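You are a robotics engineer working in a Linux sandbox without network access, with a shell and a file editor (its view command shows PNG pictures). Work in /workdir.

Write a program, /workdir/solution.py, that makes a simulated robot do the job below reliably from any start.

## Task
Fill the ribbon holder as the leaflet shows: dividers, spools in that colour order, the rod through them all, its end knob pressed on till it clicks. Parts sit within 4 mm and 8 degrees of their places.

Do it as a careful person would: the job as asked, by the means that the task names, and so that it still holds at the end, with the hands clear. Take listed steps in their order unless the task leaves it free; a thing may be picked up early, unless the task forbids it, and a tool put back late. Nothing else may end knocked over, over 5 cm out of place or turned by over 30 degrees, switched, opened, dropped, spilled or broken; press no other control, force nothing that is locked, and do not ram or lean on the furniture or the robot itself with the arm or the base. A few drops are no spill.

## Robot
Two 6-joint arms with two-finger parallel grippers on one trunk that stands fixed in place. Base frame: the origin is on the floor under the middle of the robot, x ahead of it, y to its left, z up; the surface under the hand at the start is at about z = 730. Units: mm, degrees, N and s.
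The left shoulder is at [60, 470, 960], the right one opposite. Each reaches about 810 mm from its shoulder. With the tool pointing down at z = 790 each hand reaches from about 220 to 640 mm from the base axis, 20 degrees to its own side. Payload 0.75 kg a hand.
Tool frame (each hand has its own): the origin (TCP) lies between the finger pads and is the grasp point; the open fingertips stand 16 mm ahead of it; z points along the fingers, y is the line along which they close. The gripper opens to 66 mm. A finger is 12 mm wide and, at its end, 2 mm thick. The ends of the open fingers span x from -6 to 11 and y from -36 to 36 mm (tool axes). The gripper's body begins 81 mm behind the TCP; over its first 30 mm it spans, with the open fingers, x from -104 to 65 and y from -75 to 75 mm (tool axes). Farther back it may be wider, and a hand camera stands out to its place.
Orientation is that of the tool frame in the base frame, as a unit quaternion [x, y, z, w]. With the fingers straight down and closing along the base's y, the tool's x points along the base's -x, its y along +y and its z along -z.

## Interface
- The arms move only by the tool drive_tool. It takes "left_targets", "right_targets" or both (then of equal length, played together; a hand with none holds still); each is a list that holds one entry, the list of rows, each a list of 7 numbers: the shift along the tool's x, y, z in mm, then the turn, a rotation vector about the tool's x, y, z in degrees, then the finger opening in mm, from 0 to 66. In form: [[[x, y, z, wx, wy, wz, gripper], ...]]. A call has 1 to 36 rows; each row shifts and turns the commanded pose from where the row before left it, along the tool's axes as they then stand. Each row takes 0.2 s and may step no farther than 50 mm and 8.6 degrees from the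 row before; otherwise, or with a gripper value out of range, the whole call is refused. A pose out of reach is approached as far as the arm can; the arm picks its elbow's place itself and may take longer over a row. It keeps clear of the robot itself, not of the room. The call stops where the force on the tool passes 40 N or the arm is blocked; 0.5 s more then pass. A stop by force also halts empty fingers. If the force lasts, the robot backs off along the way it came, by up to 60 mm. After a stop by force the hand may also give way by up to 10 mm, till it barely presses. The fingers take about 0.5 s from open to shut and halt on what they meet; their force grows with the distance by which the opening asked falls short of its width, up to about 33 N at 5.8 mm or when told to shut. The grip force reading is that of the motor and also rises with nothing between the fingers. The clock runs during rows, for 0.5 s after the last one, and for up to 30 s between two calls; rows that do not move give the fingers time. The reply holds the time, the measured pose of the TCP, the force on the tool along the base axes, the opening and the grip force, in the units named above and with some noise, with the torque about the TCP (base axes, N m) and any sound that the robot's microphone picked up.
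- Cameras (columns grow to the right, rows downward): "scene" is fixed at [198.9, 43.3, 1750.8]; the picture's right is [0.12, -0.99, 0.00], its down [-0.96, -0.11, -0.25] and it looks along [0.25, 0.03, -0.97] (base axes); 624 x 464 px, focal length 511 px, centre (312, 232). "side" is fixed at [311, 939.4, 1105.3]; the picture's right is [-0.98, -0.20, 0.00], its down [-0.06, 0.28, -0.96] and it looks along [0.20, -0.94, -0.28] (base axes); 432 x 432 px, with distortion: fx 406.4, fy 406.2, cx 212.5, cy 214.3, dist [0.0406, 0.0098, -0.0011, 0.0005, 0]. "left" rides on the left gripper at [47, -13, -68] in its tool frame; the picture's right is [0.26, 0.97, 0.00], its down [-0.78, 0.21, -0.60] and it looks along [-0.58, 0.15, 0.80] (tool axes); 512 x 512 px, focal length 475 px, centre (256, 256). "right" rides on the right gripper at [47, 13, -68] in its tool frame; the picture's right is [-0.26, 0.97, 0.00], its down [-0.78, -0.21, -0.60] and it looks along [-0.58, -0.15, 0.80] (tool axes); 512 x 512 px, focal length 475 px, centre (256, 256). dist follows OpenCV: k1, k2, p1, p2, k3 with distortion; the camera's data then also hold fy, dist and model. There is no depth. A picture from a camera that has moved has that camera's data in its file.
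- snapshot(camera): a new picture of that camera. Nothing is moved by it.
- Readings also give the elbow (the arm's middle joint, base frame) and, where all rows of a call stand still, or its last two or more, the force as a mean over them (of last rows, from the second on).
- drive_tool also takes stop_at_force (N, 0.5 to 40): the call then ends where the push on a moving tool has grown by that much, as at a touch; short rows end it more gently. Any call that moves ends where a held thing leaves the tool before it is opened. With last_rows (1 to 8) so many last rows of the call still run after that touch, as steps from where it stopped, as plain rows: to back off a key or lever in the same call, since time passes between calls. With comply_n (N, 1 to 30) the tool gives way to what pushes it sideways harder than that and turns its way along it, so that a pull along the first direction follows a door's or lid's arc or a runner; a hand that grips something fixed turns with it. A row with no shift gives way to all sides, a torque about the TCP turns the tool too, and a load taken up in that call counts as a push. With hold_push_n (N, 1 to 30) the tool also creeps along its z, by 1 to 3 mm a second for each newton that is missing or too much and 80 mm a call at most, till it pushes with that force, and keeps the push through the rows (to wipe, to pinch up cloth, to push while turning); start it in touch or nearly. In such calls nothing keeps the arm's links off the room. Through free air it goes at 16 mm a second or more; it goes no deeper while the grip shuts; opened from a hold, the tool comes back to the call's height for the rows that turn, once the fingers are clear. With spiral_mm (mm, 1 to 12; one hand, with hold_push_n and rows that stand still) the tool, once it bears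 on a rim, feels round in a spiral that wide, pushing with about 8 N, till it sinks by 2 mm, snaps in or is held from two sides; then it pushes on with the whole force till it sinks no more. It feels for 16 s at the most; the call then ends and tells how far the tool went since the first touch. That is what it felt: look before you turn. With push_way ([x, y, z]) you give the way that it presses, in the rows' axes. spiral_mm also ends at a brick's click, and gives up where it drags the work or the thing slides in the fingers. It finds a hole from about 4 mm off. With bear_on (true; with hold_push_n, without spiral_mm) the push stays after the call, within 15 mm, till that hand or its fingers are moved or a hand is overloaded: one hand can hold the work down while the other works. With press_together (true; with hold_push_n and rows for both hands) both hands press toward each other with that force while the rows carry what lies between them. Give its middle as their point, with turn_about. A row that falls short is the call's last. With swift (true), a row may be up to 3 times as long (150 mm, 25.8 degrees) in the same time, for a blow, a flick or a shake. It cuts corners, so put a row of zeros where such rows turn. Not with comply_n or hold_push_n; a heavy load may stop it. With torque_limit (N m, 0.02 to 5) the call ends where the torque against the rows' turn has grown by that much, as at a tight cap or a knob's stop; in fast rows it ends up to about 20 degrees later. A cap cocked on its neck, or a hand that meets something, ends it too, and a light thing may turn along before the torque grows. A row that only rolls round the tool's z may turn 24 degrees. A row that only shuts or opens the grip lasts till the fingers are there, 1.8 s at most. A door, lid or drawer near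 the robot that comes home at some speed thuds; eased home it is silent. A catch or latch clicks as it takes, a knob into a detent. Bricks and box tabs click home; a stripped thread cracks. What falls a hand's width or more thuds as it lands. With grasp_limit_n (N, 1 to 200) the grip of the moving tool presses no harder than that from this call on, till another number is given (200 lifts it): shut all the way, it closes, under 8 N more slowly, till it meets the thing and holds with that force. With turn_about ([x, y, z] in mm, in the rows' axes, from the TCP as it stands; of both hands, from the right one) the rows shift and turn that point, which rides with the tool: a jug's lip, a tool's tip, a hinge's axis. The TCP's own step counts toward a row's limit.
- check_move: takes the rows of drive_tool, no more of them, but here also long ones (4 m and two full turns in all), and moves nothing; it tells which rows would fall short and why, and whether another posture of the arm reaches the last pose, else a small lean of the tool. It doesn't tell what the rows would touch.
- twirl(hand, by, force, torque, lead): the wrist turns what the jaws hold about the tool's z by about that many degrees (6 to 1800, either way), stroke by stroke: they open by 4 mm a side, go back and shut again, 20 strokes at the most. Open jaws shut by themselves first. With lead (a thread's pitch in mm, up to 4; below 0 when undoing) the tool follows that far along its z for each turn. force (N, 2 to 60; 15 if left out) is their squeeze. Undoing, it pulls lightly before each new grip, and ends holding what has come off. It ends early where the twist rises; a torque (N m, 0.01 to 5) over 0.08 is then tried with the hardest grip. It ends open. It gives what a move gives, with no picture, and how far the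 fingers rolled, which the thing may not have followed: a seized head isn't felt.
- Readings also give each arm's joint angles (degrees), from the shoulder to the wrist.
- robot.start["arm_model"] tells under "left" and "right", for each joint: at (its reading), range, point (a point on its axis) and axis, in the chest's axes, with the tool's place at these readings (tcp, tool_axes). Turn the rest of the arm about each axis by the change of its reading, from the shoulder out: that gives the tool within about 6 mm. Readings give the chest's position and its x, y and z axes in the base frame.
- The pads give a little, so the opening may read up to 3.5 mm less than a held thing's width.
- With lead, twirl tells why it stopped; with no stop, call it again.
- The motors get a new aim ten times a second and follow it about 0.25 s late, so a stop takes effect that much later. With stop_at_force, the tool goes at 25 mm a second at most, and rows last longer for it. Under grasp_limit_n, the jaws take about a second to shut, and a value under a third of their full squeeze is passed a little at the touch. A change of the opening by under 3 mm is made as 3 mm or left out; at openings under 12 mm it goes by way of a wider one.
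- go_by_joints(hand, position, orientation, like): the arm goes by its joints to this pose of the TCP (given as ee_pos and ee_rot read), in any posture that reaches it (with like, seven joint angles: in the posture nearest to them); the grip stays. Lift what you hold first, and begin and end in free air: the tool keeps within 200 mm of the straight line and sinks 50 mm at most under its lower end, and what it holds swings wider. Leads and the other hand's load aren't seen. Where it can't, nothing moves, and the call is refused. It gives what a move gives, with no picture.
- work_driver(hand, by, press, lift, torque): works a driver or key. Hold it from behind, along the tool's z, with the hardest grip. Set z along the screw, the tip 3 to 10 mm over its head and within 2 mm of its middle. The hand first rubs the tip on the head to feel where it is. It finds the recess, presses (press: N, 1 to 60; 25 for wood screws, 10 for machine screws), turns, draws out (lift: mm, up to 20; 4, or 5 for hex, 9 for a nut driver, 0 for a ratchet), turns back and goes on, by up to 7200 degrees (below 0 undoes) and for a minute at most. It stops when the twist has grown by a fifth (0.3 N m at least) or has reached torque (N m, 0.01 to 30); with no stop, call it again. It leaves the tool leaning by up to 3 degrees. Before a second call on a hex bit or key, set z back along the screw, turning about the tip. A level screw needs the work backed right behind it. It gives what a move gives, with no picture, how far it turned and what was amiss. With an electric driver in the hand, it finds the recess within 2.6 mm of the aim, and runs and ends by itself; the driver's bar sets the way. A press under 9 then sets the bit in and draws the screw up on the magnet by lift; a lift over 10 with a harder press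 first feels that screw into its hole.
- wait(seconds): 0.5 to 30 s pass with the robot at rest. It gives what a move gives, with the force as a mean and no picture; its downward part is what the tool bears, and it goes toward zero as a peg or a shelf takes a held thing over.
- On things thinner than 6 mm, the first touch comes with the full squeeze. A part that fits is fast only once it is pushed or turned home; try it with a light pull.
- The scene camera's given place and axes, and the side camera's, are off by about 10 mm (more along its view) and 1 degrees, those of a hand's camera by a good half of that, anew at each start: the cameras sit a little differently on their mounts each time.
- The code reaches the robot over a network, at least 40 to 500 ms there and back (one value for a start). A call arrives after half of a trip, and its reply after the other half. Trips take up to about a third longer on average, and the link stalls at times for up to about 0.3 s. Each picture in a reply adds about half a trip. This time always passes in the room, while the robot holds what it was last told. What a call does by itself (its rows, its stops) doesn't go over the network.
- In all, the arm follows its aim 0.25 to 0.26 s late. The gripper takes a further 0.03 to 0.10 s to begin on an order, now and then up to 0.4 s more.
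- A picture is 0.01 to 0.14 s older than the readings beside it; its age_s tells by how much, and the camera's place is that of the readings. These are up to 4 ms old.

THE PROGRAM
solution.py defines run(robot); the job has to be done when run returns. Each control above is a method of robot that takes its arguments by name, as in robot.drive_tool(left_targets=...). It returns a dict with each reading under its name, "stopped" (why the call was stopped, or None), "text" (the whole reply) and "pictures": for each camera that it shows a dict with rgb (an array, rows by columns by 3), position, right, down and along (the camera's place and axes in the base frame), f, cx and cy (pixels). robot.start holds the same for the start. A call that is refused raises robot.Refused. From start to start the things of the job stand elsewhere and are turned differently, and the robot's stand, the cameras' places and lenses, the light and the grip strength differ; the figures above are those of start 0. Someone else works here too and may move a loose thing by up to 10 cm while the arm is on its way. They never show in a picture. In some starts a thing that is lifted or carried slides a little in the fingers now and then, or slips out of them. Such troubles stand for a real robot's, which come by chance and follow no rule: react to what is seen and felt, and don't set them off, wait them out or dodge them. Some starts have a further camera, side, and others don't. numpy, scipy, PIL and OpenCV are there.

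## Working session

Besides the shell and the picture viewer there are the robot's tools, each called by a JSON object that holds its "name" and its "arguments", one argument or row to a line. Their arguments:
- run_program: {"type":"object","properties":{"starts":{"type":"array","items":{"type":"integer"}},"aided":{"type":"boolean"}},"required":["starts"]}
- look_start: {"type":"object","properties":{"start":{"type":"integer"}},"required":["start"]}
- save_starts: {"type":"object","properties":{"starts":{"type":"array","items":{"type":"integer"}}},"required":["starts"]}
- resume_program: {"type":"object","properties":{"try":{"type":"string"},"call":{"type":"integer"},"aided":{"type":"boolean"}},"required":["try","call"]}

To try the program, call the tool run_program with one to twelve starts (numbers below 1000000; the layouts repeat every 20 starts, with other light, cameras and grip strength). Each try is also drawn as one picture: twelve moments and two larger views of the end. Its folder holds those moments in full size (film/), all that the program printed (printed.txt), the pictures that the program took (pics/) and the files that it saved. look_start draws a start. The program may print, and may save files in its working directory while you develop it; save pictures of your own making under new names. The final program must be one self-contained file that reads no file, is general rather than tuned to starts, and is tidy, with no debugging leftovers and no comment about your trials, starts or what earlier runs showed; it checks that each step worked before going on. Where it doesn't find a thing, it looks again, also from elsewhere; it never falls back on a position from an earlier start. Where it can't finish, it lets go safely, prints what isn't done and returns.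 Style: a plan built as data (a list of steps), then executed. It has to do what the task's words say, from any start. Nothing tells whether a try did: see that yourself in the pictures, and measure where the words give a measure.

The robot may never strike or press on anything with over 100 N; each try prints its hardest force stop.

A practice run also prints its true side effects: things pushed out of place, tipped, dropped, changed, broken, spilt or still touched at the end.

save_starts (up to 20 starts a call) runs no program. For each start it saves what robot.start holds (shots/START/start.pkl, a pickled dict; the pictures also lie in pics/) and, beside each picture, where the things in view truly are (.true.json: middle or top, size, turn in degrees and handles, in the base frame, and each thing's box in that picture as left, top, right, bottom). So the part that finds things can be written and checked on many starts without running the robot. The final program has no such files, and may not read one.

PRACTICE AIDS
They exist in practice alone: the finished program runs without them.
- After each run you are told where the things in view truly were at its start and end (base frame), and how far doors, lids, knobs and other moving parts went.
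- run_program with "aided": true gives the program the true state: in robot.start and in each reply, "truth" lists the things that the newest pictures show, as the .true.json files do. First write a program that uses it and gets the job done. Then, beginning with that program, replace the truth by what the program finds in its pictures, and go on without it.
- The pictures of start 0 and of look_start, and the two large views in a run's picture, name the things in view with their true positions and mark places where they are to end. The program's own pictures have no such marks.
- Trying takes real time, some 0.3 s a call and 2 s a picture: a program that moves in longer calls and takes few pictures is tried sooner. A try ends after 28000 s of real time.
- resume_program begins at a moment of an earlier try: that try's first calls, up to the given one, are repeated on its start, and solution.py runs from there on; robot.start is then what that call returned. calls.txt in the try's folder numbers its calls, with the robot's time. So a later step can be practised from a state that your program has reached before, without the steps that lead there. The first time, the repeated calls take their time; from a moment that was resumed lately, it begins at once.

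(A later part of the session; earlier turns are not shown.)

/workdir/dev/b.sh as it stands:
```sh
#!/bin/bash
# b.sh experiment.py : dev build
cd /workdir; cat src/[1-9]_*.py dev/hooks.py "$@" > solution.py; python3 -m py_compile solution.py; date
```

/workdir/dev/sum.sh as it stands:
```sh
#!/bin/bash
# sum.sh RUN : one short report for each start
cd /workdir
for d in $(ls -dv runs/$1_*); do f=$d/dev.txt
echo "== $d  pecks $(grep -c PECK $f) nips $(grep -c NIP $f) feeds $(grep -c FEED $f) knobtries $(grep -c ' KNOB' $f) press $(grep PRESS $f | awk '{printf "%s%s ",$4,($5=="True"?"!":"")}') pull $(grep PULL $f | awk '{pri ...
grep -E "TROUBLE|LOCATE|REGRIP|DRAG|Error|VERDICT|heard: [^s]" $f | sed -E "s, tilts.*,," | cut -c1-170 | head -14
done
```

```bash
cd /workdir; cat src/4_bench.py | cut -c1-220
```

```text
# ------------------------------------------------------------------ the bench

BOARD_HEIGHT, BOARD_THICKNESS = 739, 9
COLOUR_ORDER = ("red", "orange", "yellow", "green", "purple")  # from left to right, as on the leaflet
WOOD = np.array([210, 175, 125.0])
# Hue, its leeway, and the ranges of saturation and brightness, once the board is balanced to WOOD.
COLOURS = {
    "red": (355, 11, 0.45, 1, 0.25, 1), "orange": (19, 6, 0.6, 1, 0.52, 1), "yellow": (46, 6, 0.58, 1, 0.45, 1),
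    "green": (92, 20, 0.3, 1, 0.2, 1), "purple": (272, 25, 0.22, 1, 0.18, 1), "teal": (187, 18, 0.22, 1, 0.2, 1),
    "brown": (20, 10, 0.2, 0.75, 0.1, 0.58), "black": (0, 180, 0, 0.25, 0, 0.33),
}
# The poses in which each kind of part can rest on the board's origin, the usual one first.
RESTS = {
    DIVIDER: [np.eye(4), shift(0, 20, 2) @ turn(x=90)],
    SPOOL: [shift(z=SPOOL_RADIUS), shift(z=SPOOL_HALF) @ turn(x=90)],
    ROD: [shift(0, 73, 11) @ turn(x=2.8)],
    KNOB: [np.eye(4), shift(-9, 0, KNOB_RADIUS) @ turn(y=90), shift(z=KNOB_HEIGHT) @ turn(y=180)],
}
TILTS = {
    DIVIDER: [*(turn(x=tilt) for tilt in (30, 60, 110)), *(turn(y=tilt) @ turn(x=90) for tilt in (22, -22)),
              shift(z=21) @ turn(y=90)],
    SPOOL: [turn(x=tilt) @ shift(z=SPOOL_RADIUS) for tilt in (35, 65)],
    ROD: [turn(x=-6) @ shift(0, 73, 11)],
    KNOB: [],
}
LEVEL_DOUBT, LEANING_DOUBT = np.r_[1.5, 1.5, 0, 0, 0, 2], np.r_[1.5, 1.5, 1.5, 2, 2, 2]


class Part(Thing):
    """A loose thing. Its pose is None while its place is not known."""

    def __init__(self, name, shape, colour, doubt=LEVEL_DOUBT):
        super().__init__(name, shape, None, doubt)
        self.colour, self.last_pose = colour, None
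        self.mark = np.array([0, 9.0, 0]) if shape is ROD else shape.middle  # the middle of what is coloured

    def lose(self):
        self.pose, self.last_pose, self.rides_on = None, self.pose, None


def find_mat(picture):
    """The pose, in the base frame, of the dark mat that frames the holder."""
    step, margin = 4, 35
    spots = np.stack(np.meshgrid(np.arange(0, 900, step), np.arange(-700, 700, step), BOARD_HEIGHT,
                                 indexing="ij"), -1)[:, :, 0]
    top = cv2.remap(cv2.GaussianBlur(np.log(picture.light[..., 0] + 400), (0, 0), 1),
                    np.float32(picture.project(spots)), None, cv2.INTER_LINEAR, borderMode=cv2.BORDER_REPLICATE)
    patch = spots[:2 * margin + 1, :2 * margin + 1] - spots[margin, margin]
    found = []
    for angle in range(-90, 90, 4):
        x, y, _ = np.moveaxis(abs(carry(turn(z=-angle), patch)), -1, 0)
        dark = (x < MAT_X) & (y < MAT_Y) & ((x > 40) | (y > HOLDER_END + 4))
        likeness = cv2.matchTemplate(top, np.float32(~dark), cv2.TM_CCOEFF_NORMED)
        row, column = np.unravel_index(likeness.argmax(), likeness.shape)
        found.append((likeness[row, column], shift(*spots[row + margin, column + margin]) @ turn(z=angle)))
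    return max(found, key=lambda entry: entry[0])[1]


def off_board(points):
    """How far points lie outside the board's outline."""
    return np.maximum(abs(points[..., 0] - np.mean(BOARD_X)) - np.ptp(BOARD_X) / 2, abs(points[..., 1]) - BOARD_Y[1])


def blobs(picture, colour, height, beyond=0):
    """Patches of a colour on the board or so far beyond it, the largest first, each as points at this height."""
    pixels = np.stack(np.meshgrid(*map(np.arange, picture.size)), -1)
    spots = picture.on_level(pixels, height)
    outside, clear = off_board(spots), picture.covered == 0
    board = picture.rgb[(outside < 0) & clear]
    if len(board) < 2000:
        return []
    wood = np.median(board[board[:, 0] >= np.percentile(board[:, 0], 30)], axis=0)
    hue, saturation, value = cv2.split(cv2.cvtColor(np.float32(picture.rgb * WOOD / wood / 255), cv2.COLOR_RGB2HSV))
    centre, leeway, pale, rich, dark, bright = COLOURS[colour]
    mask = (abs((hue - centre + 180) % 360 - 180) <= leeway) & (saturation >= pale) & (saturation <= rich)
    mask &= (value >= dark) & (np.minimum(value, 1) <= bright) & clear & (outside < beyond)
    count, labels = cv2.connectedComponents(cv2.dilate(np.uint8(mask), np.ones((3, 3), np.uint8)))
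    area = (norm(spots - picture.camera[:3, 3], axis=-1) / picture.focal[0]) ** 2 * mask
    sizes = np.bincount(labels.ravel(), area.ravel(), count)
    return [spots[(labels == k) & mask] for k in np.argsort(-sizes) if sizes[k] > 40]


def ground(points):
    """The height of the board or, beside it, of the table."""
    return -BOARD_THICKNESS * (off_board(points) > 0)


def sunk(shape, pose, things):
    """The share of a shape's skin that lies in the ground or in other things."""
    points = carry(pose, shape.skin)
    inside = [thing.shape.depths(carry(inv(thing.pose), points)) > 1 for thing in things]
    return np.any([points[:, 2] < ground(points), *inside], axis=0).mean()


def identify(part, picture, point, screens):
    """How a part lies near a point: the best of fits that start from its rests and from tilted poses."""
    patches = [patch.mean(0) for patch in blobs(picture, part.colour, point[2], 150)]
    pixel = picture.project(next((patch for patch in patches if norm(patch - point) < 40), point))
    step = 15 if part.shape is ROD else 30
    level = [(rest, ground(point), (4, 4, 0, 0, 0, step / 2)) for rest in RESTS[part.shape]]
    raised = [(rest, 10, (5, 5, 7, 12, 12, step / 2)) for rest in RESTS[part.shape] + TILTS[part.shape]]
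    guesses = [Thing(part.name, part.shape, part.last_pose, 3 * LEANING_DOUBT)] if part.last_pose is not None else []
    for (rest, height, doubt), angle in itertools.product(level + raised, range(0, 360, step)):
        pose = turn(z=angle) @ rest
        mark = carry(pose, part.mark)
        place = picture.on_level(pixel, mark[2] + height)
        guesses.append(Thing(part.name, part.shape, shift(*place - mark) @ pose, doubt, shift(*place)))
    camera = picture.camera

    def refit(guess):
        return Fit(picture, camera, [guess], np.r_[1.5 * camera[:3, 2], 0, 0, 0][:, None], screens=screens).things[0]

    def merit(thing):
        raised, lowered = (sunk(thing.shape, shift(z=z) @ thing.pose, screens) for z in (3.5, -5))
        thing.support *= raised < 0.03 and lowered > raised
        return thing.seen * (thing.support - 0.5) * (0.8 if thing.doubt[2] else 1)

    best = sorted(map(refit, guesses), key=merit)[-8:]
    return max((refit(thing.copy(doubt=LEANING_DOUBT if thing.doubt[2] else LEVEL_DOUBT)) for thing in best), key=merit)


class Bench:
    """Both arms, and what is known about the things on the board."""

    def __init__(self, robot):
        self.robot = robot
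        self.left, self.right = self.arms = Arm(robot, "left"), Arm(robot, "right")
        self.board = Thing("board", BOARD, np.eye(4))
        self.holder = Thing("holder", HOLDER, shift(z=MAT_TOP), (1, 1, 0, 0, 0, 0.7))
        self.dividers = [Part(f"divider {k + 1}", DIVIDER, "brown", (1, 0.7, 0, 0, 0, 1)) for k in range(4)]
        self.spools = {colour: Part(f"{colour} spool", SPOOL, colour) for colour in COLOUR_ORDER}
        self.rod = Part("rod", ROD, "black", (0.7, 2, 0.3, 0.2, 0, 0.5))
        self.knob = Part("knob", KNOB, "teal")
        self.parts = [*self.dividers, *self.spools.values(), self.rod, self.knob]
        self.overhead = None
        self.slants = itertools.cycle((0, 50, -50))

    def loose(self):
        """The parts that are neither in the holder nor in a hand."""
        return [part for part in self.parts if not part.rides_on and all(arm.held is not part for arm in self.arms)]

    def lying(self):
        """The things whose place is known and that no hand holds."""
        held = [arm.held for arm in self.arms]
        return [self.board, self.holder] + [part for part in self.parts if part.pose is not None and part not in held]

    def park(self, arm):
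        """Take a hand to its own side, out of the other's way and out of the scene camera's view."""
        rest = arm.base @ shift(270, 500 if arm is self.left else -500, BOARD_HEIGHT + 240) @ DOWN
        if norm(rest[:3, 3] - arm.tool[:3, 3]) > 50:
            arm.travel(rest, ease=False)
            arm.settle()
        if not arm.held:
            arm.opening = 66

    def make_way(self, arm):
        self.park(self.right if arm is self.left else self.left)

    # With the scene camera.

    def scene_picture(self):
        for arm in self.arms:
            self.park(arm)
        picture = Picture(self.robot.snapshot(camera="scene")["pictures"]["scene"])
        if self.overhead is not None:
            picture.camera = self.overhead
        return picture

    def find_board(self):
        picture = self.scene_picture()
        mat = find_mat(picture)
        things = [self.board, self.holder.copy(doubt=(4, 4, 0, 0, 0, 4))]
        fit = max((Fit(picture, inv(mat @ turn(z=angle)) @ picture.given, things,
                       np.diag([5, 5, 15, 1, 1, 2.5]), np.zeros(3)) for angle in (0, 180)), key=lambda f: f.matches)
        if fit.support < 0.6:
            raise Trouble("the work board was not found")
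        picture.camera = self.overhead = fit.camera
        self.holder.pose = fit.things[1].pose
        pixels = picture.project([(0, 0, 0), (0, 300, 0), (0, -300, 0)])
        picture.camera = picture.given
        middle, left, right = picture.on_level(pixels, BOARD_HEIGHT)
        for arm in self.arms:
            arm.base = inv(shift(*middle) @ turn(z=np.degrees(np.arctan2(*(left - right)[:2] * [-1, 1]))))
        picture.camera = self.overhead
        for divider, y in zip(self.dividers, RACK_SLOTS):
            divider.pose = shift(RACK_X, y)
        self.rod.pose = shift(STAND_X, STAND_Y + 75, STAND_HEIGHT)
        for part, height in [*((spool, 40) for spool in self.spools.values()), (self.knob, 14)]:
            for patch in blobs(picture, part.colour, height)[:1]:
                part.pose = shift(*patch.mean(0)[:2]) @ RESTS[part.shape][0]
        fit = Fit(picture, self.overhead, [thing.copy(doubt=thing.doubt * [3, 3, 0, 0, 0, 1]) for thing in self.lying()])
        for thing, fitted in zip(self.lying(), fit.things):
            thing.pose = fitted.pose

    def find_holder(self, picture):
        """Follow the holder, and what is in it, if it has been moved."""
        things = [self.holder] + [part for part in self.lying() if part.rides_on]
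        screens = [thing for thing in self.lying() if thing not in things]

        def fit_from(x, y, doubt):
            guesses = [thing.copy(shift(x, y) @ thing.pose, doubt if thing is self.holder else np.zeros(6))
                       for thing in things]
            return Fit(picture, self.overhead, guesses, screens=screens)

        fit = fit_from(0, 0, (3, 3, 0, 0, 0, 2))
        if fit.things[0].support < 0.75:
            fit = max([fit] + [fit_from(x, y, (18, 18, 0, 0, 0, 12)) for x, y in
                               itertools.product(range(-90, 91, 45), repeat=2)], key=lambda f: f.things[0].support)
        say('find_holder', P(fit.things[0].pose), fit.things[0].support)  #dev
        if fit.things[0].support < 0.55:
            raise Trouble("the holder was not found")
        if norm(twist(fit.things[0].pose, self.holder.pose)) > 3:
            for thing, fitted in zip(things, fit.things):
                thing.pose = fitted.pose

    def survey(self):
        """Look from above whether the holder and the loose parts are where they were, and search for the rest."""
        picture = self.scene_picture()
        self.find_holder(picture)
        for part in self.loose():
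            if part.pose is not None:
                mark = carry(part.pose, part.mark)
                if not any(norm(patch - mark, axis=1).min() < 20 for patch in blobs(picture, part.colour, mark[2], 150)):
                    part.lose()
        for part in self.loose():
            if part.pose is None:
                self.locate(part, picture)

    def cover_parts(self, picture):
        for part in self.lying()[2:]:
            picture.cover(carry(part.pose, part.shape.corners))

    def sightings(self, part, scene):
        """Where a part may be: at patches of its colour, where it was last, or at patches that the hands then see."""
        def patches(picture):
            self.cover_parts(picture)
            return [patch.mean(0) for patch in blobs(picture, part.colour, 15)[:2] + blobs(picture, part.colour, 15, 150)[:3]]

        yield from patches(scene)
        if part.last_pose is not None:
            yield np.r_[carry(part.last_pose, part.mark)[:2], 15]
        for y, x in itertools.product((-260, -90, 90, 260), (-140, 40)):
            point = np.array([x, y, 0.0])
            picture = self.view(self.nearest(point), point, 280)
            yield from patches(picture)[:2] if picture else ()

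    def locate(self, part, scene):
        """Look with a hand camera at each place where a part may be, till it is made out."""
        tried = []
        for point in self.sightings(part, scene):
            if any(norm(point - earlier) < 25 for earlier in tried):
                continue
            tried.append(point)
            for _ in range(2):
                picture = self.view(self.nearest(point), point, 230 if part.shape is ROD else 160, next(self.slants))
                if picture is None:
                    continue
                self.cover_parts(picture)
                found = identify(part, picture, point, self.lying())
                say('LOCATE', part.name, point, P(found.pose), found.seen, '%.2f' % found.support, found.doubt[2])  #dev
                if found.seen > 25 and found.support > 0.7:
                    part.pose, part.doubt = found.pose, found.doubt
                    return

    # With the hand cameras.

    def vantage(self, arm, point, distance, slant=0):
        """A pose within reach from which the hand camera looks at a point, or None."""
        bearing = np.degrees(np.arctan2(*(point - arm.shoulder)[1::-1]))
        for extra, lean in itertools.product((0, 40, 80, 130), (0, 10, 20, -20)):
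            pose = turn(z=bearing * 0.6 + slant) @ turn(y=-lean) @ DOWN
            camera = pose @ arm.mount
            pose = shift(*(point - camera[:3, 3] - (distance + extra) * camera[:3, 2])) @ pose
            if pose[2, 3] > HOLDER_TOP + 25 and arm.comfort(pose) > USABLE_ELBOW:
                return pose
        return None

    def nearest(self, point):
        """The hand that is best placed to look at a point."""
        return min(self.arms, key=lambda arm: norm(point - arm.shoulder) + 300 * bool(arm.held))

    def view(self, arm, point, distance, slant=0):
        """Go and look at a point; returns the picture, or None if the hand cannot get there."""
        pose = self.vantage(arm, point, distance, slant)
        if pose is None:
            return None
        self.make_way(arm)
        arm.travel(pose)
        return self.look(arm)

    def look(self, arm, focus=(), doubt=None):
        """Take a picture with a hand camera and bring the arm and the things in view up to date."""
        picture = arm.picture()
        picture.cover_fingers(arm.mount, arm.gap)
        if arm.held:
            self.look_at_held(arm, picture)
            picture.cover(carry(arm.hold, arm.held.shape.corners))
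        things = self.lying()
        guesses = [thing.copy(doubt=doubt if thing in focus else None) for thing in things]
        fit = arm.fit(picture, guesses)
        holder = fit.things[1]
        if fit.support < 0.6 or holder.seen > 30 and holder.support < 0.7:
            guesses[1].doubt = 4 * guesses[1].doubt
            wider = arm.fit(picture, guesses, 2.5 if fit.support < 0.6 else 1)
            fit = wider if wider.support > fit.support + 0.03 else fit
        trusted = fit.support > 0.55 and fit.matches > 25
        if trusted:
            arm.learn(fit)
        self.adopt(things, fit, trusted, focus)
        picture.camera = arm.tool @ arm.mount
        return picture

    def adopt(self, things, fit, trusted, focus):
        """Take over the poses of what was seen well. Parts in the holder only follow it, unless they are in focus."""
        riders = {part: inv(self.holder.pose) @ part.pose for part in self.parts if part.rides_on}
        for thing, fitted in zip(things, fit.things):
            thing.seen, thing.support = fitted.seen, fitted.support * trusted
            if thing.seen > 15 and thing.support > 0.5 and (thing in focus or thing not in riders):
                thing.pose = fitted.pose
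                riders.pop(thing, None)
        for part, place in riders.items():
            part.pose = self.holder.pose @ place

    def look_at_held(self, arm, picture):
        """Find the held part between the fingertips, where it can rock and slide a little or, in a slip, a lot."""
        part, back = arm.held, inv(arm.tool)
        screens = [thing.copy(back @ thing.pose) for thing in self.lying()]
        steady, slipped = (
            Fit(picture, arm.mount, [Thing(part.name, part.shape, arm.grasped, play, shift(z=13))], screens=screens).things[0]
            for play in ((0.6, 0.3, 0.6, 2, 1.5, 0.7), (4, 0.4, 4, 3, 8, 1.5)))
        if slipped.support > max(steady.support + 0.12, 0.6) and slipped.seen > 0.6 * steady.seen:
            steady, arm.grasped = slipped, slipped.pose
        part.seen, part.support = steady.seen, steady.support
        if steady.support > 0.6:
            arm.hold = steady.pose

    def confirm(self, arm, thing, doubt=None):
        """Look, and make sure that this thing is where it is thought to be."""
        self.look(arm, [thing], doubt)
        if thing.seen < 15 or thing.support < 0.5:
            if thing is not self.holder:
                thing.lose()
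            raise Trouble(f"the {thing.name} is not where it was expected")
```

```bash
cd /workdir; dev/b.sh dev/full.py
```

```text
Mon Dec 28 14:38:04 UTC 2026
```

{"name": "run_program", "arguments": {
  "starts": [220,221,222,223,224,225,226,227,228,229,230,231],
  "aided": true
}}

```text
start 220: the program ran to its end; ended at 942 s after 606 calls; force stops 0; side effects: none; picture: runs/062_start220/film.png
truly, at the start (base frame, mm): ribbon spool middle [380.0, -25.0, 765.0], turned 0.0 degrees; ribbon spool middle [380.0, -181.0, 765.0], turned 0.0 degrees; ribbon spool middle [380.0, -129.0, 765.0], turned 0.0 degrees; ribbon spool middle [380.0, 27.0, 765.0], turned 0.0 degrees; ribbon spool middle [380.0, -77.0, 765.0], turned 0.0 degrees; divider middle [530.0, -68.0, 759.0], turned -90.0 degrees; divider middle [530.0, -108.0, 759.0], turned -90.0 degrees; divider middle [530.0, -148.0, 759.0], turned -90.0 degrees; divider middle [530.0, -188.0, 759.0], turned -90.0 degrees; spool rod middle [360.0, 324.0, 757.0], turned -179.0 degrees; end knob middle [346.0, 133.0, 748.0], turned 7.0 degrees; ribbon work board middle [450.0, 122.0, 744.0], turned -90.0 degrees; ribbon holder middle [490.0, 122.0, 767.0], turned -90.0 degrees
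truly, at the end (base frame, mm): ribbon spool middle [492.0, 182.0, 775.0], turned 179.0 degrees; ribbon spool middle [493.0, 154.0, 775.0], turned -1.0 degrees; ribbon spool middle [492.0, 128.0, 775.0], turned 180.0 degrees; ribbon spool middle [489.0, 98.0, 775.0], turned -1.0 degrees; ribbon spool middle [492.0, 71.0, 775.0], turned -179.0 degrees; divider middle [491.0, 169.0, 769.0], turned 89.0 degrees; divider middle [491.0, 141.0, 769.0], turned -90.0 degrees; divider middle [491.0, 113.0, 769.0], turned -90.0 degrees; divider middle [491.0, 85.0, 769.0], turned -90.0 degrees; spool rod middle [490.0, 131.0, 774.0], turned -164.0 degrees; end knob middle [490.0, 41.0, 774.0], turned 180.0 degrees; leaf pane middle [446.0, 608.0, 739.0], turned 0.0 degrees; leaf pane middle [444.0, 692.0, 739.0], turned -94.0 degrees; leaf pane middle [552.0, 596.0, 739.0], turned 144.0 degrees; leaf pane middle [545.0, 674.0, 739.0], turned 38.0 degrees
The ribbon holder is filled.

start 221: the program ran to its end; ended at 818 s after 531 calls; force stops 0; side effects: none; picture: runs/062_start221/film.png
truly, at the start (base frame, mm): ribbon spool middle [330.0, 25.0, 765.0], turned 0.0 degrees; ribbon spool middle [330.0, -131.0, 765.0], turned 0.0 degrees; ribbon spool middle [330.0, -79.0, 765.0], turned 0.0 degrees; ribbon spool middle [330.0, 77.0, 765.0], turned 0.0 degrees; ribbon spool middle [330.0, -27.0, 765.0], turned 0.0 degrees; divider middle [480.0, -18.0, 759.0], turned -90.0 degrees; divider middle [480.0, -58.0, 759.0], turned -90.0 degrees; divider middle [480.0, -98.0, 759.0], turned -90.0 degrees; divider middle [480.0, -138.0, 759.0], turned -90.0 degrees; spool rod middle [310.0, 374.0, 757.0], turned -179.0 degrees; end knob middle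 [325.0, 231.0, 748.0], turned 84.0 degrees; ribbon holder middle [440.0, 172.0, 767.0], turned -90.0 degrees; ribbon work board middle [400.0, 172.0, 744.0], turned -90.0 degrees; ribbon holder leaflet middle [722.0, 95.0, 863.0], turned -88.0 degrees
truly, at the end (base frame, mm): ribbon spool middle [440.0, 235.0, 775.0], turned 179.0 degrees; ribbon spool middle [438.0, 206.0, 775.0], turned -1.0 degrees; ribbon spool middle [436.0, 177.0, 775.0], turned 180.0 degrees; ribbon spool middle [440.0, 150.0, 775.0], turned -1.0 degrees; ribbon spool middle [441.0, 123.0, 775.0], turned 180.0 degrees; divider middle [438.0, 221.0, 769.0], turned -90.0 degrees; divider middle [438.0, 193.0, 769.0], turned -90.0 degrees; divider middle [438.0, 165.0, 769.0], turned -90.0 degrees; divider middle [437.0, 137.0, 769.0], turned 90.0 degrees; spool rod middle [438.0, 183.0, 774.0], turned -164.0 degrees; end knob middle [438.0, 93.0, 774.0], turned -180.0 degrees; leaf pane middle [396.0, 658.0, 739.0], turned 0.0 degrees; leaf pane middle [394.0, 742.0, 739.0], turned -94.0 degrees; leaf pane middle [502.0, 646.0, 739.0], turned 144.0 degrees; leaf pane middle [495.0, 724.0, 739.0], turned 38.0 degrees; ribbon holder middle [438.0, 179.0, 767.0], turned -90.0 degrees
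The ribbon holder is filled.

start 222: the program ran to its end; ended at 1041 s after 581 calls; force stops 0; side effects: none; picture: runs/062_start222/film.png
truly, at the start (base frame, mm): ribbon spool middle [380.0, -25.0, 765.0], turned 0.0 degrees; ribbon spool middle [380.0, -181.0, 765.0], turned 0.0 degrees; ribbon spool middle [380.0, -129.0, 765.0], turned 0.0 degrees; ribbon spool middle [380.0, 27.0, 765.0], turned 0.0 degrees; ribbon spool middle [380.0, -77.0, 765.0], turned 0.0 degrees; divider middle [530.0, -68.0, 759.0], turned -90.0 degrees; divider middle [530.0, -108.0, 759.0], turned -90.0 degrees; divider middle [530.0, -148.0, 759.0], turned -90.0 degrees; divider middle [530.0, -188.0, 759.0], turned -90.0 degrees; spool rod middle [360.0, 324.0, 757.0], turned -179.0 degrees; end knob middle [407.0, 85.0, 748.0], turned 68.0 degrees; ribbon work board middle [450.0, 122.0, 744.0], turned -90.0 degrees; ribbon holder middle [490.0, 122.0, 767.0], turned -90.0 degrees
truly, at the end (base frame, mm): ribbon spool middle [486.0, 179.0, 775.0], turned -179.0 degrees; ribbon spool middle [488.0, 150.0, 775.0], turned 1.0 degrees; ribbon spool middle [486.0, 124.0, 775.0], turned 0.0 degrees; ribbon spool middle [490.0, 97.0, 775.0], turned -179.0 degrees; ribbon spool middle [486.0, 67.0, 775.0], turned -179.0 degrees; divider middle [487.0, 165.0, 769.0], turned -89.0 degrees; divider middle [487.0, 137.0, 769.0], turned -89.0 degrees; divider middle [487.0, 109.0, 769.0], turned -89.0 degrees; divider middle [487.0, 81.0, 769.0], turned -89.0 degrees; spool rod middle [487.0, 127.0, 774.0], turned -163.0 degrees; end knob middle [489.0, 38.0, 774.0], turned -178.0 degrees; leaf pane middle [446.0, 608.0, 739.0], turned 0.0 degrees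; leaf pane middle [444.0, 692.0, 739.0], turned -94.0 degrees; leaf pane middle [552.0, 596.0, 739.0], turned 144.0 degrees; leaf pane middle [545.0, 674.0, 739.0], turned 38.0 degrees
The ribbon holder is filled.

start 223: the program ran to its end; ended at 785 s after 535 calls; force stops 0; side effects: none; picture: runs/062_start223/film.png
truly, at the start (base frame, mm): ribbon spool middle [330.0, -125.0, 765.0], turned 0.0 degrees; ribbon spool middle [330.0, -281.0, 765.0], turned 0.0 degrees; ribbon spool middle [330.0, -229.0, 765.0], turned 0.0 degrees; ribbon spool middle [330.0, -73.0, 765.0], turned 0.0 degrees; ribbon spool middle [330.0, -177.0, 765.0], turned 0.0 degrees; divider middle [480.0, -168.0, 759.0], turned -90.0 degrees; divider middle [480.0, -208.0, 759.0], turned -90.0 degrees; divider middle [480.0, -248.0, 759.0], turned -90.0 degrees; divider middle [480.0, -288.0, 759.0], turned -90.0 degrees; spool rod middle [310.0, 224.0, 757.0], turned -179.0 degrees; end knob middle [354.0, -19.0, 748.0], turned -73.0 degrees; ribbon work board middle [400.0, 22.0, 744.0], turned -90.0 degrees; ribbon holder middle [440.0, 22.0, 767.0], turned -90.0 degrees
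truly, at the end (base frame, mm): ribbon spool middle [446.0, 78.0, 775.0], turned -5.0 degrees; ribbon spool middle [444.0, 48.0, 775.0], turned -4.0 degrees; ribbon spool middle [442.0, 21.0, 775.0], turned -5.0 degrees; ribbon spool middle [439.0, -5.0, 775.0], turned -5.0 degrees; ribbon spool middle [437.0, -35.0, 775.0], turned -5.0 degrees; divider middle [447.0, 63.0, 769.0], turned -95.0 degrees; divider middle [445.0, 35.0, 769.0], turned -95.0 degrees; divider middle [443.0, 7.0, 769.0], turned -95.0 degrees; divider middle [441.0, -21.0, 769.0], turned -95.0 degrees; spool rod middle [444.0, 25.0, 774.0], turned -168.0 degrees; end knob middle [438.0, -64.0, 774.0], turned 176.0 degrees; leaf pane middle [396.0, 508.0, 739.0], turned 0.0 degrees; leaf pane middle [394.0, 592.0, 739.0], turned -94.0 degrees; leaf pane middle [502.0, 496.0, 739.0], turned 144.0 degrees; leaf pane middle [495.0, 574.0, 739.0], turned 38.0 degrees; leaf pane middle [621.0, 512.0, 740.0], turned 86.0 degrees
The ribbon holder is filled.

start 224: the program ran to its end; ended at 945 s after 624 calls; force stops 0; side effects: none; picture: runs/062_start224/film.png
truly, at the start (base frame, mm): ribbon spool middle [430.0, -25.0, 765.0], turned 0.0 degrees; ribbon spool middle [430.0, -181.0, 765.0], turned 0.0 degrees; ribbon spool middle [430.0, -129.0, 765.0], turned 0.0 degrees; ribbon spool middle [430.0, 27.0, 765.0], turned 0.0 degrees; ribbon spool middle [430.0, -77.0, 765.0], turned 0.0 degrees; divider middle [580.0, -68.0, 759.0], turned -90.0 degrees; divider middle [580.0, -108.0, 759.0], turned -90.0 degrees; divider middle [580.0, -148.0, 759.0], turned -90.0 degrees; divider middle [580.0, -188.0, 759.0], turned -90.0 degrees; spool rod middle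 [410.0, 324.0, 757.0], turned -179.0 degrees; end knob middle [432.0, 172.0, 748.0], turned -152.0 degrees; ribbon work board middle [500.0, 122.0, 744.0], turned -90.0 degrees; ribbon holder middle [540.0, 122.0, 767.0], turned -90.0 degrees
truly, at the end (base frame, mm): ribbon spool middle [539.0, 179.0, 775.0], turned 177.0 degrees; ribbon spool middle [539.0, 151.0, 775.0], turned -3.0 degrees; ribbon spool middle [540.0, 122.0, 775.0], turned -2.0 degrees; ribbon spool middle [537.0, 94.0, 775.0], turned -3.0 degrees; ribbon spool middle [534.0, 67.0, 775.0], turned 177.0 degrees; divider middle [541.0, 165.0, 769.0], turned -93.0 degrees; divider middle [539.0, 137.0, 769.0], turned 88.0 degrees; divider middle [538.0, 109.0, 769.0], turned 88.0 degrees; divider middle [536.0, 81.0, 769.0], turned 88.0 degrees; spool rod middle [538.0, 126.0, 774.0], turned -166.0 degrees; end knob middle [534.0, 37.0, 774.0], turned -2.0 degrees; leaf pane middle [496.0, 608.0, 739.0], turned 0.0 degrees; leaf pane middle [493.0, 692.0, 739.0], turned -94.0 degrees; leaf pane middle [601.0, 597.0, 739.0], turned 144.0 degrees
The ribbon holder is filled.

start 225: the program ran to its end; ended at 874 s after 599 calls; force stops 0; side effects: none; picture: runs/062_start225/film.png
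truly, at the start (base frame, mm): ribbon spool middle [330.0, -25.0, 765.0], turned 0.0 degrees; ribbon spool middle [330.0, -181.0, 765.0], turned 0.0 degrees; ribbon spool middle [330.0, -129.0, 765.0], turned 0.0 degrees; ribbon spool middle [330.0, 27.0, 765.0], turned 0.0 degrees; ribbon spool middle [330.0, -77.0, 765.0], turned 0.0 degrees; divider middle [480.0, -68.0, 759.0], turned -90.0 degrees; divider middle [480.0, -108.0, 759.0], turned -90.0 degrees; divider middle [480.0, -148.0, 759.0], turned -90.0 degrees; divider middle [480.0, -188.0, 759.0], turned -90.0 degrees; spool rod middle [310.0, 324.0, 757.0], turned -179.0 degrees; end knob middle [384.0, 14.0, 749.0], turned 179.0 degrees; ribbon work board middle [400.0, 122.0, 744.0], turned -90.0 degrees; ribbon holder middle [440.0, 122.0, 767.0], turned -90.0 degrees
truly, at the end (base frame, mm): ribbon spool middle [445.0, 179.0, 775.0], turned 178.0 degrees; ribbon spool middle [439.0, 151.0, 775.0], turned -2.0 degrees; ribbon spool middle [439.0, 123.0, 775.0], turned -2.0 degrees; ribbon spool middle [439.0, 95.0, 775.0], turned -2.0 degrees; ribbon spool middle [437.0, 68.0, 775.0], turned 178.0 degrees; divider middle [443.0, 166.0, 769.0], turned -92.0 degrees; divider middle [442.0, 138.0, 769.0], turned 89.0 degrees; divider middle [441.0, 110.0, 769.0], turned 88.0 degrees; divider middle [440.0, 82.0, 769.0], turned 88.0 degrees; spool rod middle [442.0, 128.0, 774.0], turned -165.0 degrees; end knob middle [440.0, 38.0, 774.0], turned -1.0 degrees; leaf pane middle [396.0, 608.0, 739.0], turned 0.0 degrees; leaf pane middle [502.0, 596.0, 739.0], turned 144.0 degrees
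The ribbon holder is filled.

start 226: the program ran to its end; ended at 1122 s after 618 calls; force stops 0; side effects: none; picture: runs/062_start226/film.png
truly, at the start (base frame, mm): ribbon spool middle [380.0, -75.0, 765.0], turned 0.0 degrees; ribbon spool middle [380.0, -231.0, 765.0], turned 0.0 degrees; ribbon spool middle [380.0, -179.0, 765.0], turned 0.0 degrees; ribbon spool middle [380.0, -23.0, 765.0], turned 0.0 degrees; ribbon spool middle [380.0, -127.0, 765.0], turned 0.0 degrees; divider middle [530.0, -118.0, 759.0], turned -90.0 degrees; divider middle [530.0, -158.0, 759.0], turned -90.0 degrees; divider middle [530.0, -198.0, 759.0], turned -90.0 degrees; divider middle [530.0, -238.0, 759.0], turned -90.0 degrees; spool rod middle [360.0, 274.0, 757.0], turned -179.0 degrees; end knob middle [350.0, 47.0, 748.0], turned 53.0 degrees; ribbon work board middle [450.0, 72.0, 744.0], turned -90.0 degrees; ribbon holder middle [490.0, 72.0, 767.0], turned -90.0 degrees
truly, at the end (base frame, mm): ribbon spool middle [494.0, 125.0, 775.0], turned -179.0 degrees; ribbon spool middle [495.0, 99.0, 775.0], turned 0.0 degrees; ribbon spool middle [493.0, 69.0, 775.0], turned 0.0 degrees; ribbon spool middle [494.0, 41.0, 775.0], turned 0.0 degrees; ribbon spool middle [497.0, 13.0, 775.0], turned 0.0 degrees; divider middle [495.0, 112.0, 769.0], turned -90.0 degrees; divider middle [495.0, 84.0, 769.0], turned -90.0 degrees; divider middle [495.0, 55.0, 769.0], turned -90.0 degrees; divider middle [496.0, 28.0, 769.0], turned -90.0 degrees; spool rod middle [494.0, 73.0, 774.0], turned -164.0 degrees; end knob middle [495.0, -16.0, 774.0], turned -180.0 degrees; leaf pane middle [446.0, 558.0, 739.0], turned 0.0 degrees; leaf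 pane middle [551.0, 547.0, 739.0], turned 144.0 degrees
The ribbon holder is filled.

start 227: the program ran to its end; ended at 908 s after 573 calls; force stops 1, the hardest at 40 N; side effects: none; picture: runs/062_start227/film.png
truly, at the start (base frame, mm): ribbon spool middle [380.0, -25.0, 765.0], turned 0.0 degrees; ribbon spool middle [380.0, -181.0, 765.0], turned 0.0 degrees; ribbon spool middle [380.0, -129.0, 765.0], turned 0.0 degrees; ribbon spool middle [380.0, 27.0, 765.0], turned 0.0 degrees; ribbon spool middle [380.0, -77.0, 765.0], turned 0.0 degrees; divider middle [530.0, -68.0, 759.0], turned -90.0 degrees; divider middle [530.0, -108.0, 759.0], turned -90.0 degrees; divider middle [530.0, -148.0, 759.0], turned -90.0 degrees; divider middle [530.0, -188.0, 759.0], turned -90.0 degrees; spool rod middle [360.0, 324.0, 757.0], turned -179.0 degrees; end knob middle [374.0, 146.0, 748.0], turned 86.0 degrees; ribbon work board middle [450.0, 122.0, 744.0], turned -90.0 degrees; ribbon holder middle [490.0, 122.0, 767.0], turned -90.0 degrees
truly, at the end (base frame, mm): ribbon spool middle [488.0, 176.0, 775.0], turned -179.0 degrees; ribbon spool middle [493.0, 148.0, 775.0], turned 1.0 degrees; ribbon spool middle [490.0, 118.0, 775.0], turned 0.0 degrees; ribbon spool middle [491.0, 91.0, 775.0], turned 0.0 degrees; ribbon spool middle [490.0, 62.0, 775.0], turned 179.0 degrees; divider middle [491.0, 161.0, 769.0], turned -90.0 degrees; divider middle [491.0, 133.0, 769.0], turned -89.0 degrees; divider middle [492.0, 105.0, 769.0], turned -90.0 degrees; divider middle [492.0, 77.0, 769.0], turned -90.0 degrees; spool rod middle [491.0, 123.0, 774.0], turned -163.0 degrees; end knob middle [492.0, 33.0, 774.0], turned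 1.0 degrees; leaf pane middle [446.0, 608.0, 739.0], turned 0.0 degrees; leaf pane middle [444.0, 692.0, 739.0], turned -94.0 degrees; leaf pane middle [552.0, 596.0, 739.0], turned 144.0 degrees; leaf pane middle [545.0, 674.0, 739.0], turned 38.0 degrees
Trying to centre the spools in their bays: the purple spool slipped out of the fingers.
The ribbon holder is filled.

start 228: the program ran to its end; ended at 1123 s after 654 calls; force stops 0; side effects: none; picture: runs/062_start228/film.png
truly, at the start (base frame, mm): ribbon spool middle [330.0, -25.0, 765.0], turned 0.0 degrees; ribbon spool middle [330.0, -181.0, 765.0], turned 0.0 degrees; ribbon spool middle [330.0, -129.0, 765.0], turned 0.0 degrees; ribbon spool middle [330.0, 27.0, 765.0], turned 0.0 degrees; ribbon spool middle [330.0, -77.0, 765.0], turned 0.0 degrees; divider middle [480.0, -68.0, 759.0], turned -90.0 degrees; divider middle [480.0, -108.0, 759.0], turned -90.0 degrees; divider middle [480.0, -148.0, 759.0], turned -90.0 degrees; divider middle [480.0, -188.0, 759.0], turned -90.0 degrees; spool rod middle [310.0, 324.0, 757.0], turned -179.0 degrees; end knob middle [364.0, 163.0, 748.0], turned 170.0 degrees; ribbon holder middle [440.0, 122.0, 767.0], turned -90.0 degrees; ribbon work board middle [400.0, 122.0, 744.0], turned -90.0 degrees; ribbon holder leaflet middle [728.0, 123.0, 863.0], turned -98.0 degrees
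truly, at the end (base frame, mm): ribbon spool middle [443.0, 179.0, 775.0], turned -179.0 degrees; ribbon spool middle [440.0, 152.0, 775.0], turned 0.0 degrees; ribbon spool middle [441.0, 123.0, 775.0], turned -1.0 degrees; ribbon spool middle [443.0, 96.0, 775.0], turned 1.0 degrees; ribbon spool middle [443.0, 68.0, 775.0], turned -180.0 degrees; divider middle [442.0, 166.0, 769.0], turned -89.0 degrees; divider middle [443.0, 138.0, 769.0], turned 91.0 degrees; divider middle [443.0, 110.0, 769.0], turned 91.0 degrees; divider middle [444.0, 82.0, 769.0], turned 91.0 degrees; spool rod middle [442.0, 127.0, 774.0], turned -163.0 degrees; end knob middle [443.0, 38.0, 774.0], turned -179.0 degrees; leaf pane middle [396.0, 608.0, 739.0], turned 0.0 degrees; leaf pane middle [501.0, 597.0, 739.0], turned 144.0 degrees; leaf pane middle [621.0, 612.0, 740.0], turned 86.0 degrees
Trying to press the knob on till it clicks: the knob is not where it was expected.
The ribbon holder is filled.

start 229: the program ran to its end; ended at 989 s after 557 calls; force stops 0; side effects: none; picture: runs/062_start229/film.png
truly, at the start (base frame, mm): ribbon spool middle [330.0, 25.0, 765.0], turned 0.0 degrees; ribbon spool middle [330.0, -131.0, 765.0], turned 0.0 degrees; ribbon spool middle [330.0, -79.0, 765.0], turned 0.0 degrees; ribbon spool middle [330.0, 77.0, 765.0], turned 0.0 degrees; ribbon spool middle [330.0, -27.0, 765.0], turned 0.0 degrees; divider middle [480.0, -18.0, 759.0], turned -90.0 degrees; divider middle [480.0, -58.0, 759.0], turned -90.0 degrees; divider middle [480.0, -98.0, 759.0], turned -90.0 degrees; divider middle [480.0, -138.0, 759.0], turned -90.0 degrees; spool rod middle [310.0, 374.0, 757.0], turned -179.0 degrees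; end knob middle [333.0, 235.0, 748.0], turned 75.0 degrees; ribbon holder middle [440.0, 172.0, 767.0], turned -90.0 degrees; ribbon work board middle [400.0, 172.0, 744.0], turned -90.0 degrees; ribbon holder leaflet middle [733.0, 229.0, 863.0], turned -98.0 degrees
truly, at the end (base frame, mm): ribbon spool middle [441.0, 229.0, 775.0], turned 0.0 degrees; ribbon spool middle [441.0, 200.0, 775.0], turned -1.0 degrees; ribbon spool middle [440.0, 171.0, 775.0], turned 180.0 degrees; ribbon spool middle [440.0, 145.0, 775.0], turned 0.0 degrees; ribbon spool middle [440.0, 115.0, 775.0], turned 179.0 degrees; divider middle [443.0, 214.0, 769.0], turned -91.0 degrees; divider middle [443.0, 186.0, 769.0], turned -91.0 degrees; divider middle [443.0, 158.0, 769.0], turned -91.0 degrees; divider middle [443.0, 130.0, 769.0], turned 89.0 degrees; spool rod middle [443.0, 176.0, 774.0], turned -164.0 degrees; end knob middle [442.0, 87.0, 774.0], turned 180.0 degrees; leaf pane middle [396.0, 658.0, 739.0], turned 0.0 degrees; leaf pane middle [394.0, 742.0, 739.0], turned -94.0 degrees; leaf pane middle [502.0, 646.0, 739.0], turned 144.0 degrees; leaf pane middle [495.0, 724.0, 739.0], turned 38.0 degrees; ribbon holder middle [443.0, 172.0, 767.0], turned -91.0 degrees
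Trying to press the knob on till it clicks: the knob is not where it was expected.
The ribbon holder is filled.

start 230: the program ran to its end; ended at 685 s after 414 calls; force stops 0; side effects: none; picture: runs/062_start230/film.png
truly, at the start (base frame, mm): ribbon spool middle [330.0, -175.0, 765.0], turned 0.0 degrees; ribbon spool middle [330.0, -331.0, 765.0], turned 0.0 degrees; ribbon spool middle [330.0, -279.0, 765.0], turned 0.0 degrees; ribbon spool middle [330.0, -123.0, 765.0], turned 0.0 degrees; ribbon spool middle [330.0, -227.0, 765.0], turned 0.0 degrees; divider middle [480.0, -218.0, 759.0], turned -90.0 degrees; divider middle [480.0, -258.0, 759.0], turned -90.0 degrees; divider middle [480.0, -298.0, 759.0], turned -90.0 degrees; divider middle [480.0, -338.0, 759.0], turned -90.0 degrees; spool rod middle [310.0, 174.0, 757.0], turned -179.0 degrees; end knob middle [348.0, -66.0, 748.0], turned 163.0 degrees; ribbon work board middle [400.0, -28.0, 744.0], turned -90.0 degrees; ribbon holder middle [440.0, -28.0, 767.0], turned -90.0 degrees
truly, at the end (base frame, mm): ribbon spool middle [444.0, 29.0, 775.0], turned -1.0 degrees; ribbon spool middle [445.0, 2.0, 775.0], turned -2.0 degrees; ribbon spool middle [441.0, -26.0, 775.0], turned -2.0 degrees; ribbon spool middle [437.0, -55.0, 775.0], turned -3.0 degrees; ribbon spool middle [437.0, -83.0, 775.0], turned -2.0 degrees; divider middle [443.0, 16.0, 769.0], turned -92.0 degrees; divider middle [442.0, -12.0, 769.0], turned -92.0 degrees; divider middle [441.0, -41.0, 769.0], turned -92.0 degrees; divider middle [439.0, -69.0, 769.0], turned -92.0 degrees; spool rod middle [440.0, -22.0, 774.0], turned -173.0 degrees; end knob middle [437.0, -111.0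, 774.0], turned 178.0 degrees; leaf pane middle [396.0, 458.0, 739.0], turned 0.0 degrees; leaf pane middle [394.0, 542.0, 739.0], turned -94.0 degrees; leaf pane middle [495.0, 524.0, 739.0], turned 38.0 degrees; leaf pane middle [502.0, 446.0, 739.0], turned 144.0 degrees; leaf frame middle [510.0, 708.0, 736.0], turned -90.0 degrees
The ribbon holder is filled.

start 231: the program ran to its end; ended at 926 s after 536 calls; force stops 0; side effects: none; picture: runs/062_start231/film.png
truly, at the start (base frame, mm): ribbon spool middle [380.0, -75.0, 765.0], turned 0.0 degrees; ribbon spool middle [380.0, -231.0, 765.0], turned 0.0 degrees; ribbon spool middle [380.0, -179.0, 765.0], turned 0.0 degrees; ribbon spool middle [380.0, -23.0, 765.0], turned 0.0 degrees; ribbon spool middle [380.0, -127.0, 765.0], turned 0.0 degrees; divider middle [530.0, -118.0, 759.0], turned -90.0 degrees; divider middle [530.0, -158.0, 759.0], turned -90.0 degrees; divider middle [530.0, -198.0, 759.0], turned -90.0 degrees; divider middle [530.0, -238.0, 759.0], turned -90.0 degrees; spool rod middle [360.0, 274.0, 757.0], turned -179.0 degrees; end knob middle [416.0, 110.0, 749.0], turned 37.0 degrees; ribbon work board middle [450.0, 72.0, 744.0], turned -90.0 degrees; ribbon holder middle [490.0, 72.0, 767.0], turned -90.0 degrees
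truly, at the end (base frame, mm): ribbon spool middle [488.0, 129.0, 775.0], turned -179.0 degrees; ribbon spool middle [491.0, 99.0, 775.0], turned 0.0 degrees; ribbon spool middle [489.0, 71.0, 775.0], turned 0.0 degrees; ribbon spool middle [494.0, 45.0, 775.0], turned -180.0 degrees; ribbon spool middle [488.0, 17.0, 775.0], turned 0.0 degrees; divider middle [490.0, 115.0, 769.0], turned -90.0 degrees; divider middle [491.0, 87.0, 769.0], turned -90.0 degrees; divider middle [491.0, 59.0, 769.0], turned -89.0 degrees; divider middle [491.0, 30.0, 769.0], turned -90.0 degrees; spool rod middle [490.0, 77.0, 774.0], turned -170.0 degrees; end knob middle [490.0, -13.0, 774.0], turned -179.0 degrees; leaf pane middle [446.0, 558.0, 739.0], turned 0.0 degrees; leaf pane middle [444.0, 642.0, 739.0], turned -94.0 degrees; leaf pane middle [552.0, 546.0, 739.0], turned 144.0 degrees; leaf pane middle [545.0, 624.0, 739.0], turned 38.0 degrees
The ribbon holder is filled.
```

```bash
cd /workdir; dev/sum.sh 062; grep -c CAUGHT runs/062_*/dev.txt | tr '\n' ' '
```

```text
== runs/062_start220  pecks 5 nips 2 feeds 21 knobtries 1 press 15!  pull 0.3  holder [ 2.2  5.6  0.8  0.   0.  -1.6]
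[c606 t942] VERDICT div 0.5 spool 2.3 spool y [-1. -1.  1. -1.  0.] x [ 1.  2.  1. -2.  1.] rod [ -1.   4. 774.] knob [ -1. -86. 774.]
== runs/062_start221  pecks 4 nips 0 feeds 20 knobtries 1 press 15 18 21!  pull -0.1  holder [-0.9  7.5  0.8  0.   0.  -1.3]
[c531 t818] VERDICT div 0.9 spool 3.3 spool y [ 0. -1. -2. -1.  0.] x [ 2.2  0.2 -1.8  2.2  3.2] rod [  0.2   4.  774. ] knob [  0.2 -86.  774. ]
== runs/062_start222  pecks 5 nips 2 feeds 22 knobtries 1 press 15 18!  pull -0.3  holder [-2.   2.3  0.8  0.   0.   0.7]
[c581 t1040] VERDICT div 1.1 spool 3.1 spool y [ 0.  -1.   1.   1.9  0. ] x [ 0.3  1.6 -1.   2.4 -2.3] rod [  0.1   4.  774. ] knob [  0.1 -85.  774. ]
== runs/062_start223  pecks 4 nips 4 feeds 19 knobtries 1 press 15 18 21 24!  pull -0.3  holder [ 4.8  0.3  0.8  0.   0.  -5.4]
[c535 t785] VERDICT div 0.5 spool 3.7 spool y [ 1.  -1.1 -0.1  1.7 -0.3] x [-1.8 -1.8 -2.  -3.2 -3.2] rod [ -0.3   4.  774. ] knob [ -0.3 -85.2 774. ]
== runs/062_start224  pecks 7 nips 2 feeds 19 knobtries 1 press 15!  pull 0.0  holder [-0.9  0.6  0.8  0.   0.  -3. ]
[c624 t945] VERDICT div 0.8 spool 2.1 spool y [-0.  -0.  -0.9 -1.  -0.1] x [-2.  -0.8  1.5 -0.2 -2. ] rod [ -0.6   3.  774. ] knob [ -0.6 -86.1 774. ]
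== runs/062_start225  pecks 4 nips 2 feeds 20 knobtries 1 press 15 18 21 24!  pull 0.4  holder [ 2.9  2.6  0.8  0.   0.  -2.7]
[c599 t874] VERDICT div 0.8 spool 3.3 spool y [-0.9 -1.1 -1.1 -1.  -0.1] x [ 2.3 -3.1 -2.5 -1.9 -3.3] rod [  0.4   4.  774. ] knob [  0.4 -86.  774. ]
== runs/062_start226  pecks 5 nips 4 feeds 19 knobtries 1 press 15!  pull -0.0  holder [ 5.4  0.1  0.8  0.   0.  -0.2]
[c41 t71] REGRIP divider 1 2.7
[c618 t1121] VERDICT div 1.0 spool 2.4 spool y [-0.7  1.3 -0.7 -0.7 -0.8] x [-0.6  0.1 -2.3 -1.6  1.1] rod [ -1.2   3.3 774. ] knob [ -1.2 -85.7 774. ]
== runs/062_start227  pecks 4 nips 2 feeds 20 knobtries 1 press 15!  pull 0.2  holder [ 2.5 -2.6  0.8  0.   0.  -0.6]
[c409 t634] TROUBLE centre the spools in their bays the purple spool slipped out of the fingers
[c414 t645] LOCATE purple spool [  8.8 -62.5  15. ] [  3.8 -59.1  35.4  -1.4   0.1 179.1] 173 1.00 1.5
[c573 t908] VERDICT div 0.6 spool 3.1 spool y [ 1.  1. -1.  0. -1.] x [-2.9  1.8 -1.5 -0.8 -2.1] rod [ -0.5   4.  774. ] knob [ -0.5 -86.  774. ]
== runs/062_start228  pecks 5 nips 2 feeds 20 knobtries 1 press 15 18 21 24!  pull -0.1  holder [ 3.7  5.   0.8  0.   0.  -0.3]
[c211 t374] REGRIP divider 4 3.2
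[c221 t385] REGRIP divider 4 2.6
[c566 t952] TROUBLE press the knob on till it clicks the knob is not where it was expected
[c571 t962] LOCATE knob [-74.3 117.7  15. ] [-74.6 117.4  -0.   -0.   -0.  -90. ] 51 0.82 0.0
[c654 t1122] VERDICT div 0.7 spool 2.7 spool y [-1.  0. -1.  0.  0.] x [ 0.6 -2.7 -2.  -0.3 -0.6] rod [ -1.   3. 774.] knob [ -1. -86. 774.]
== runs/062_start229  pecks 9 nips 1 feeds 20 knobtries 1 press 15 18 21!  pull 0.1  holder [ 4.5  0.7  0.8  0.   0.  -2.2]
[c486 t843] TROUBLE press the knob on till it clicks the knob is not where it was expected
[c491 t854] LOCATE knob [-150.6  -20.    15. ] [-150.7  -19.2   -0.     0.     0.   150. ] 52 0.88 0.0
[c557 t988] VERDICT div 0.7 spool 3.2 spool y [ 1. -0. -1.  1. -1.] x [-2.6 -2.3 -3.  -2.7 -2.4] rod [ -0.   4. 774.] knob [ -0. -85. 774.]
== runs/062_start230  pecks 5 nips 1 feeds 21 knobtries 2 press 15!  pull -0.0  holder [ 2.2  2.6  0.8  0.   0.  -3.5]
[c414 t684] VERDICT div 1.1 spool 3.4 spool y [-0.4  0.6  0.5 -0.6 -0.6] x [ 0.9  2.8 -0.3 -3.3 -2.3] rod [ -1.4   4.5 774. ] knob [ -1.4 -84.6 774. ]
== runs/062_start231  pecks 11 nips 0 feeds 22 knobtries 1 press 15!  pull -0.0  holder [ 2.2  1.   0.8  0.   0.  -0.9]
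[c536 t926] VERDICT div 0.9 spool 3.3 spool y [ 0.2 -1.8 -1.8  0.2  0.2] x [-2.8  0.2 -1.8  3.2 -2.8] rod [ -0.8   4.2 774. ] knob [ -0.8 -85.8 774. ]
runs/062_start220/dev.txt:0 runs/062_start221/dev.txt:0 runs/062_start222/dev.txt:0 runs/062_start223/dev.txt:0 runs/062_start224/dev.txt:0 runs/062_start225/dev.txt:0 runs/062_start226/dev.txt:0 runs/062_start227/dev.txt:0 runs/062_start228/dev.txt:0 runs/062_start229/dev.txt:0 runs/062_start230/dev.txt:0 runs/062_start231/dev.txt:0 
```

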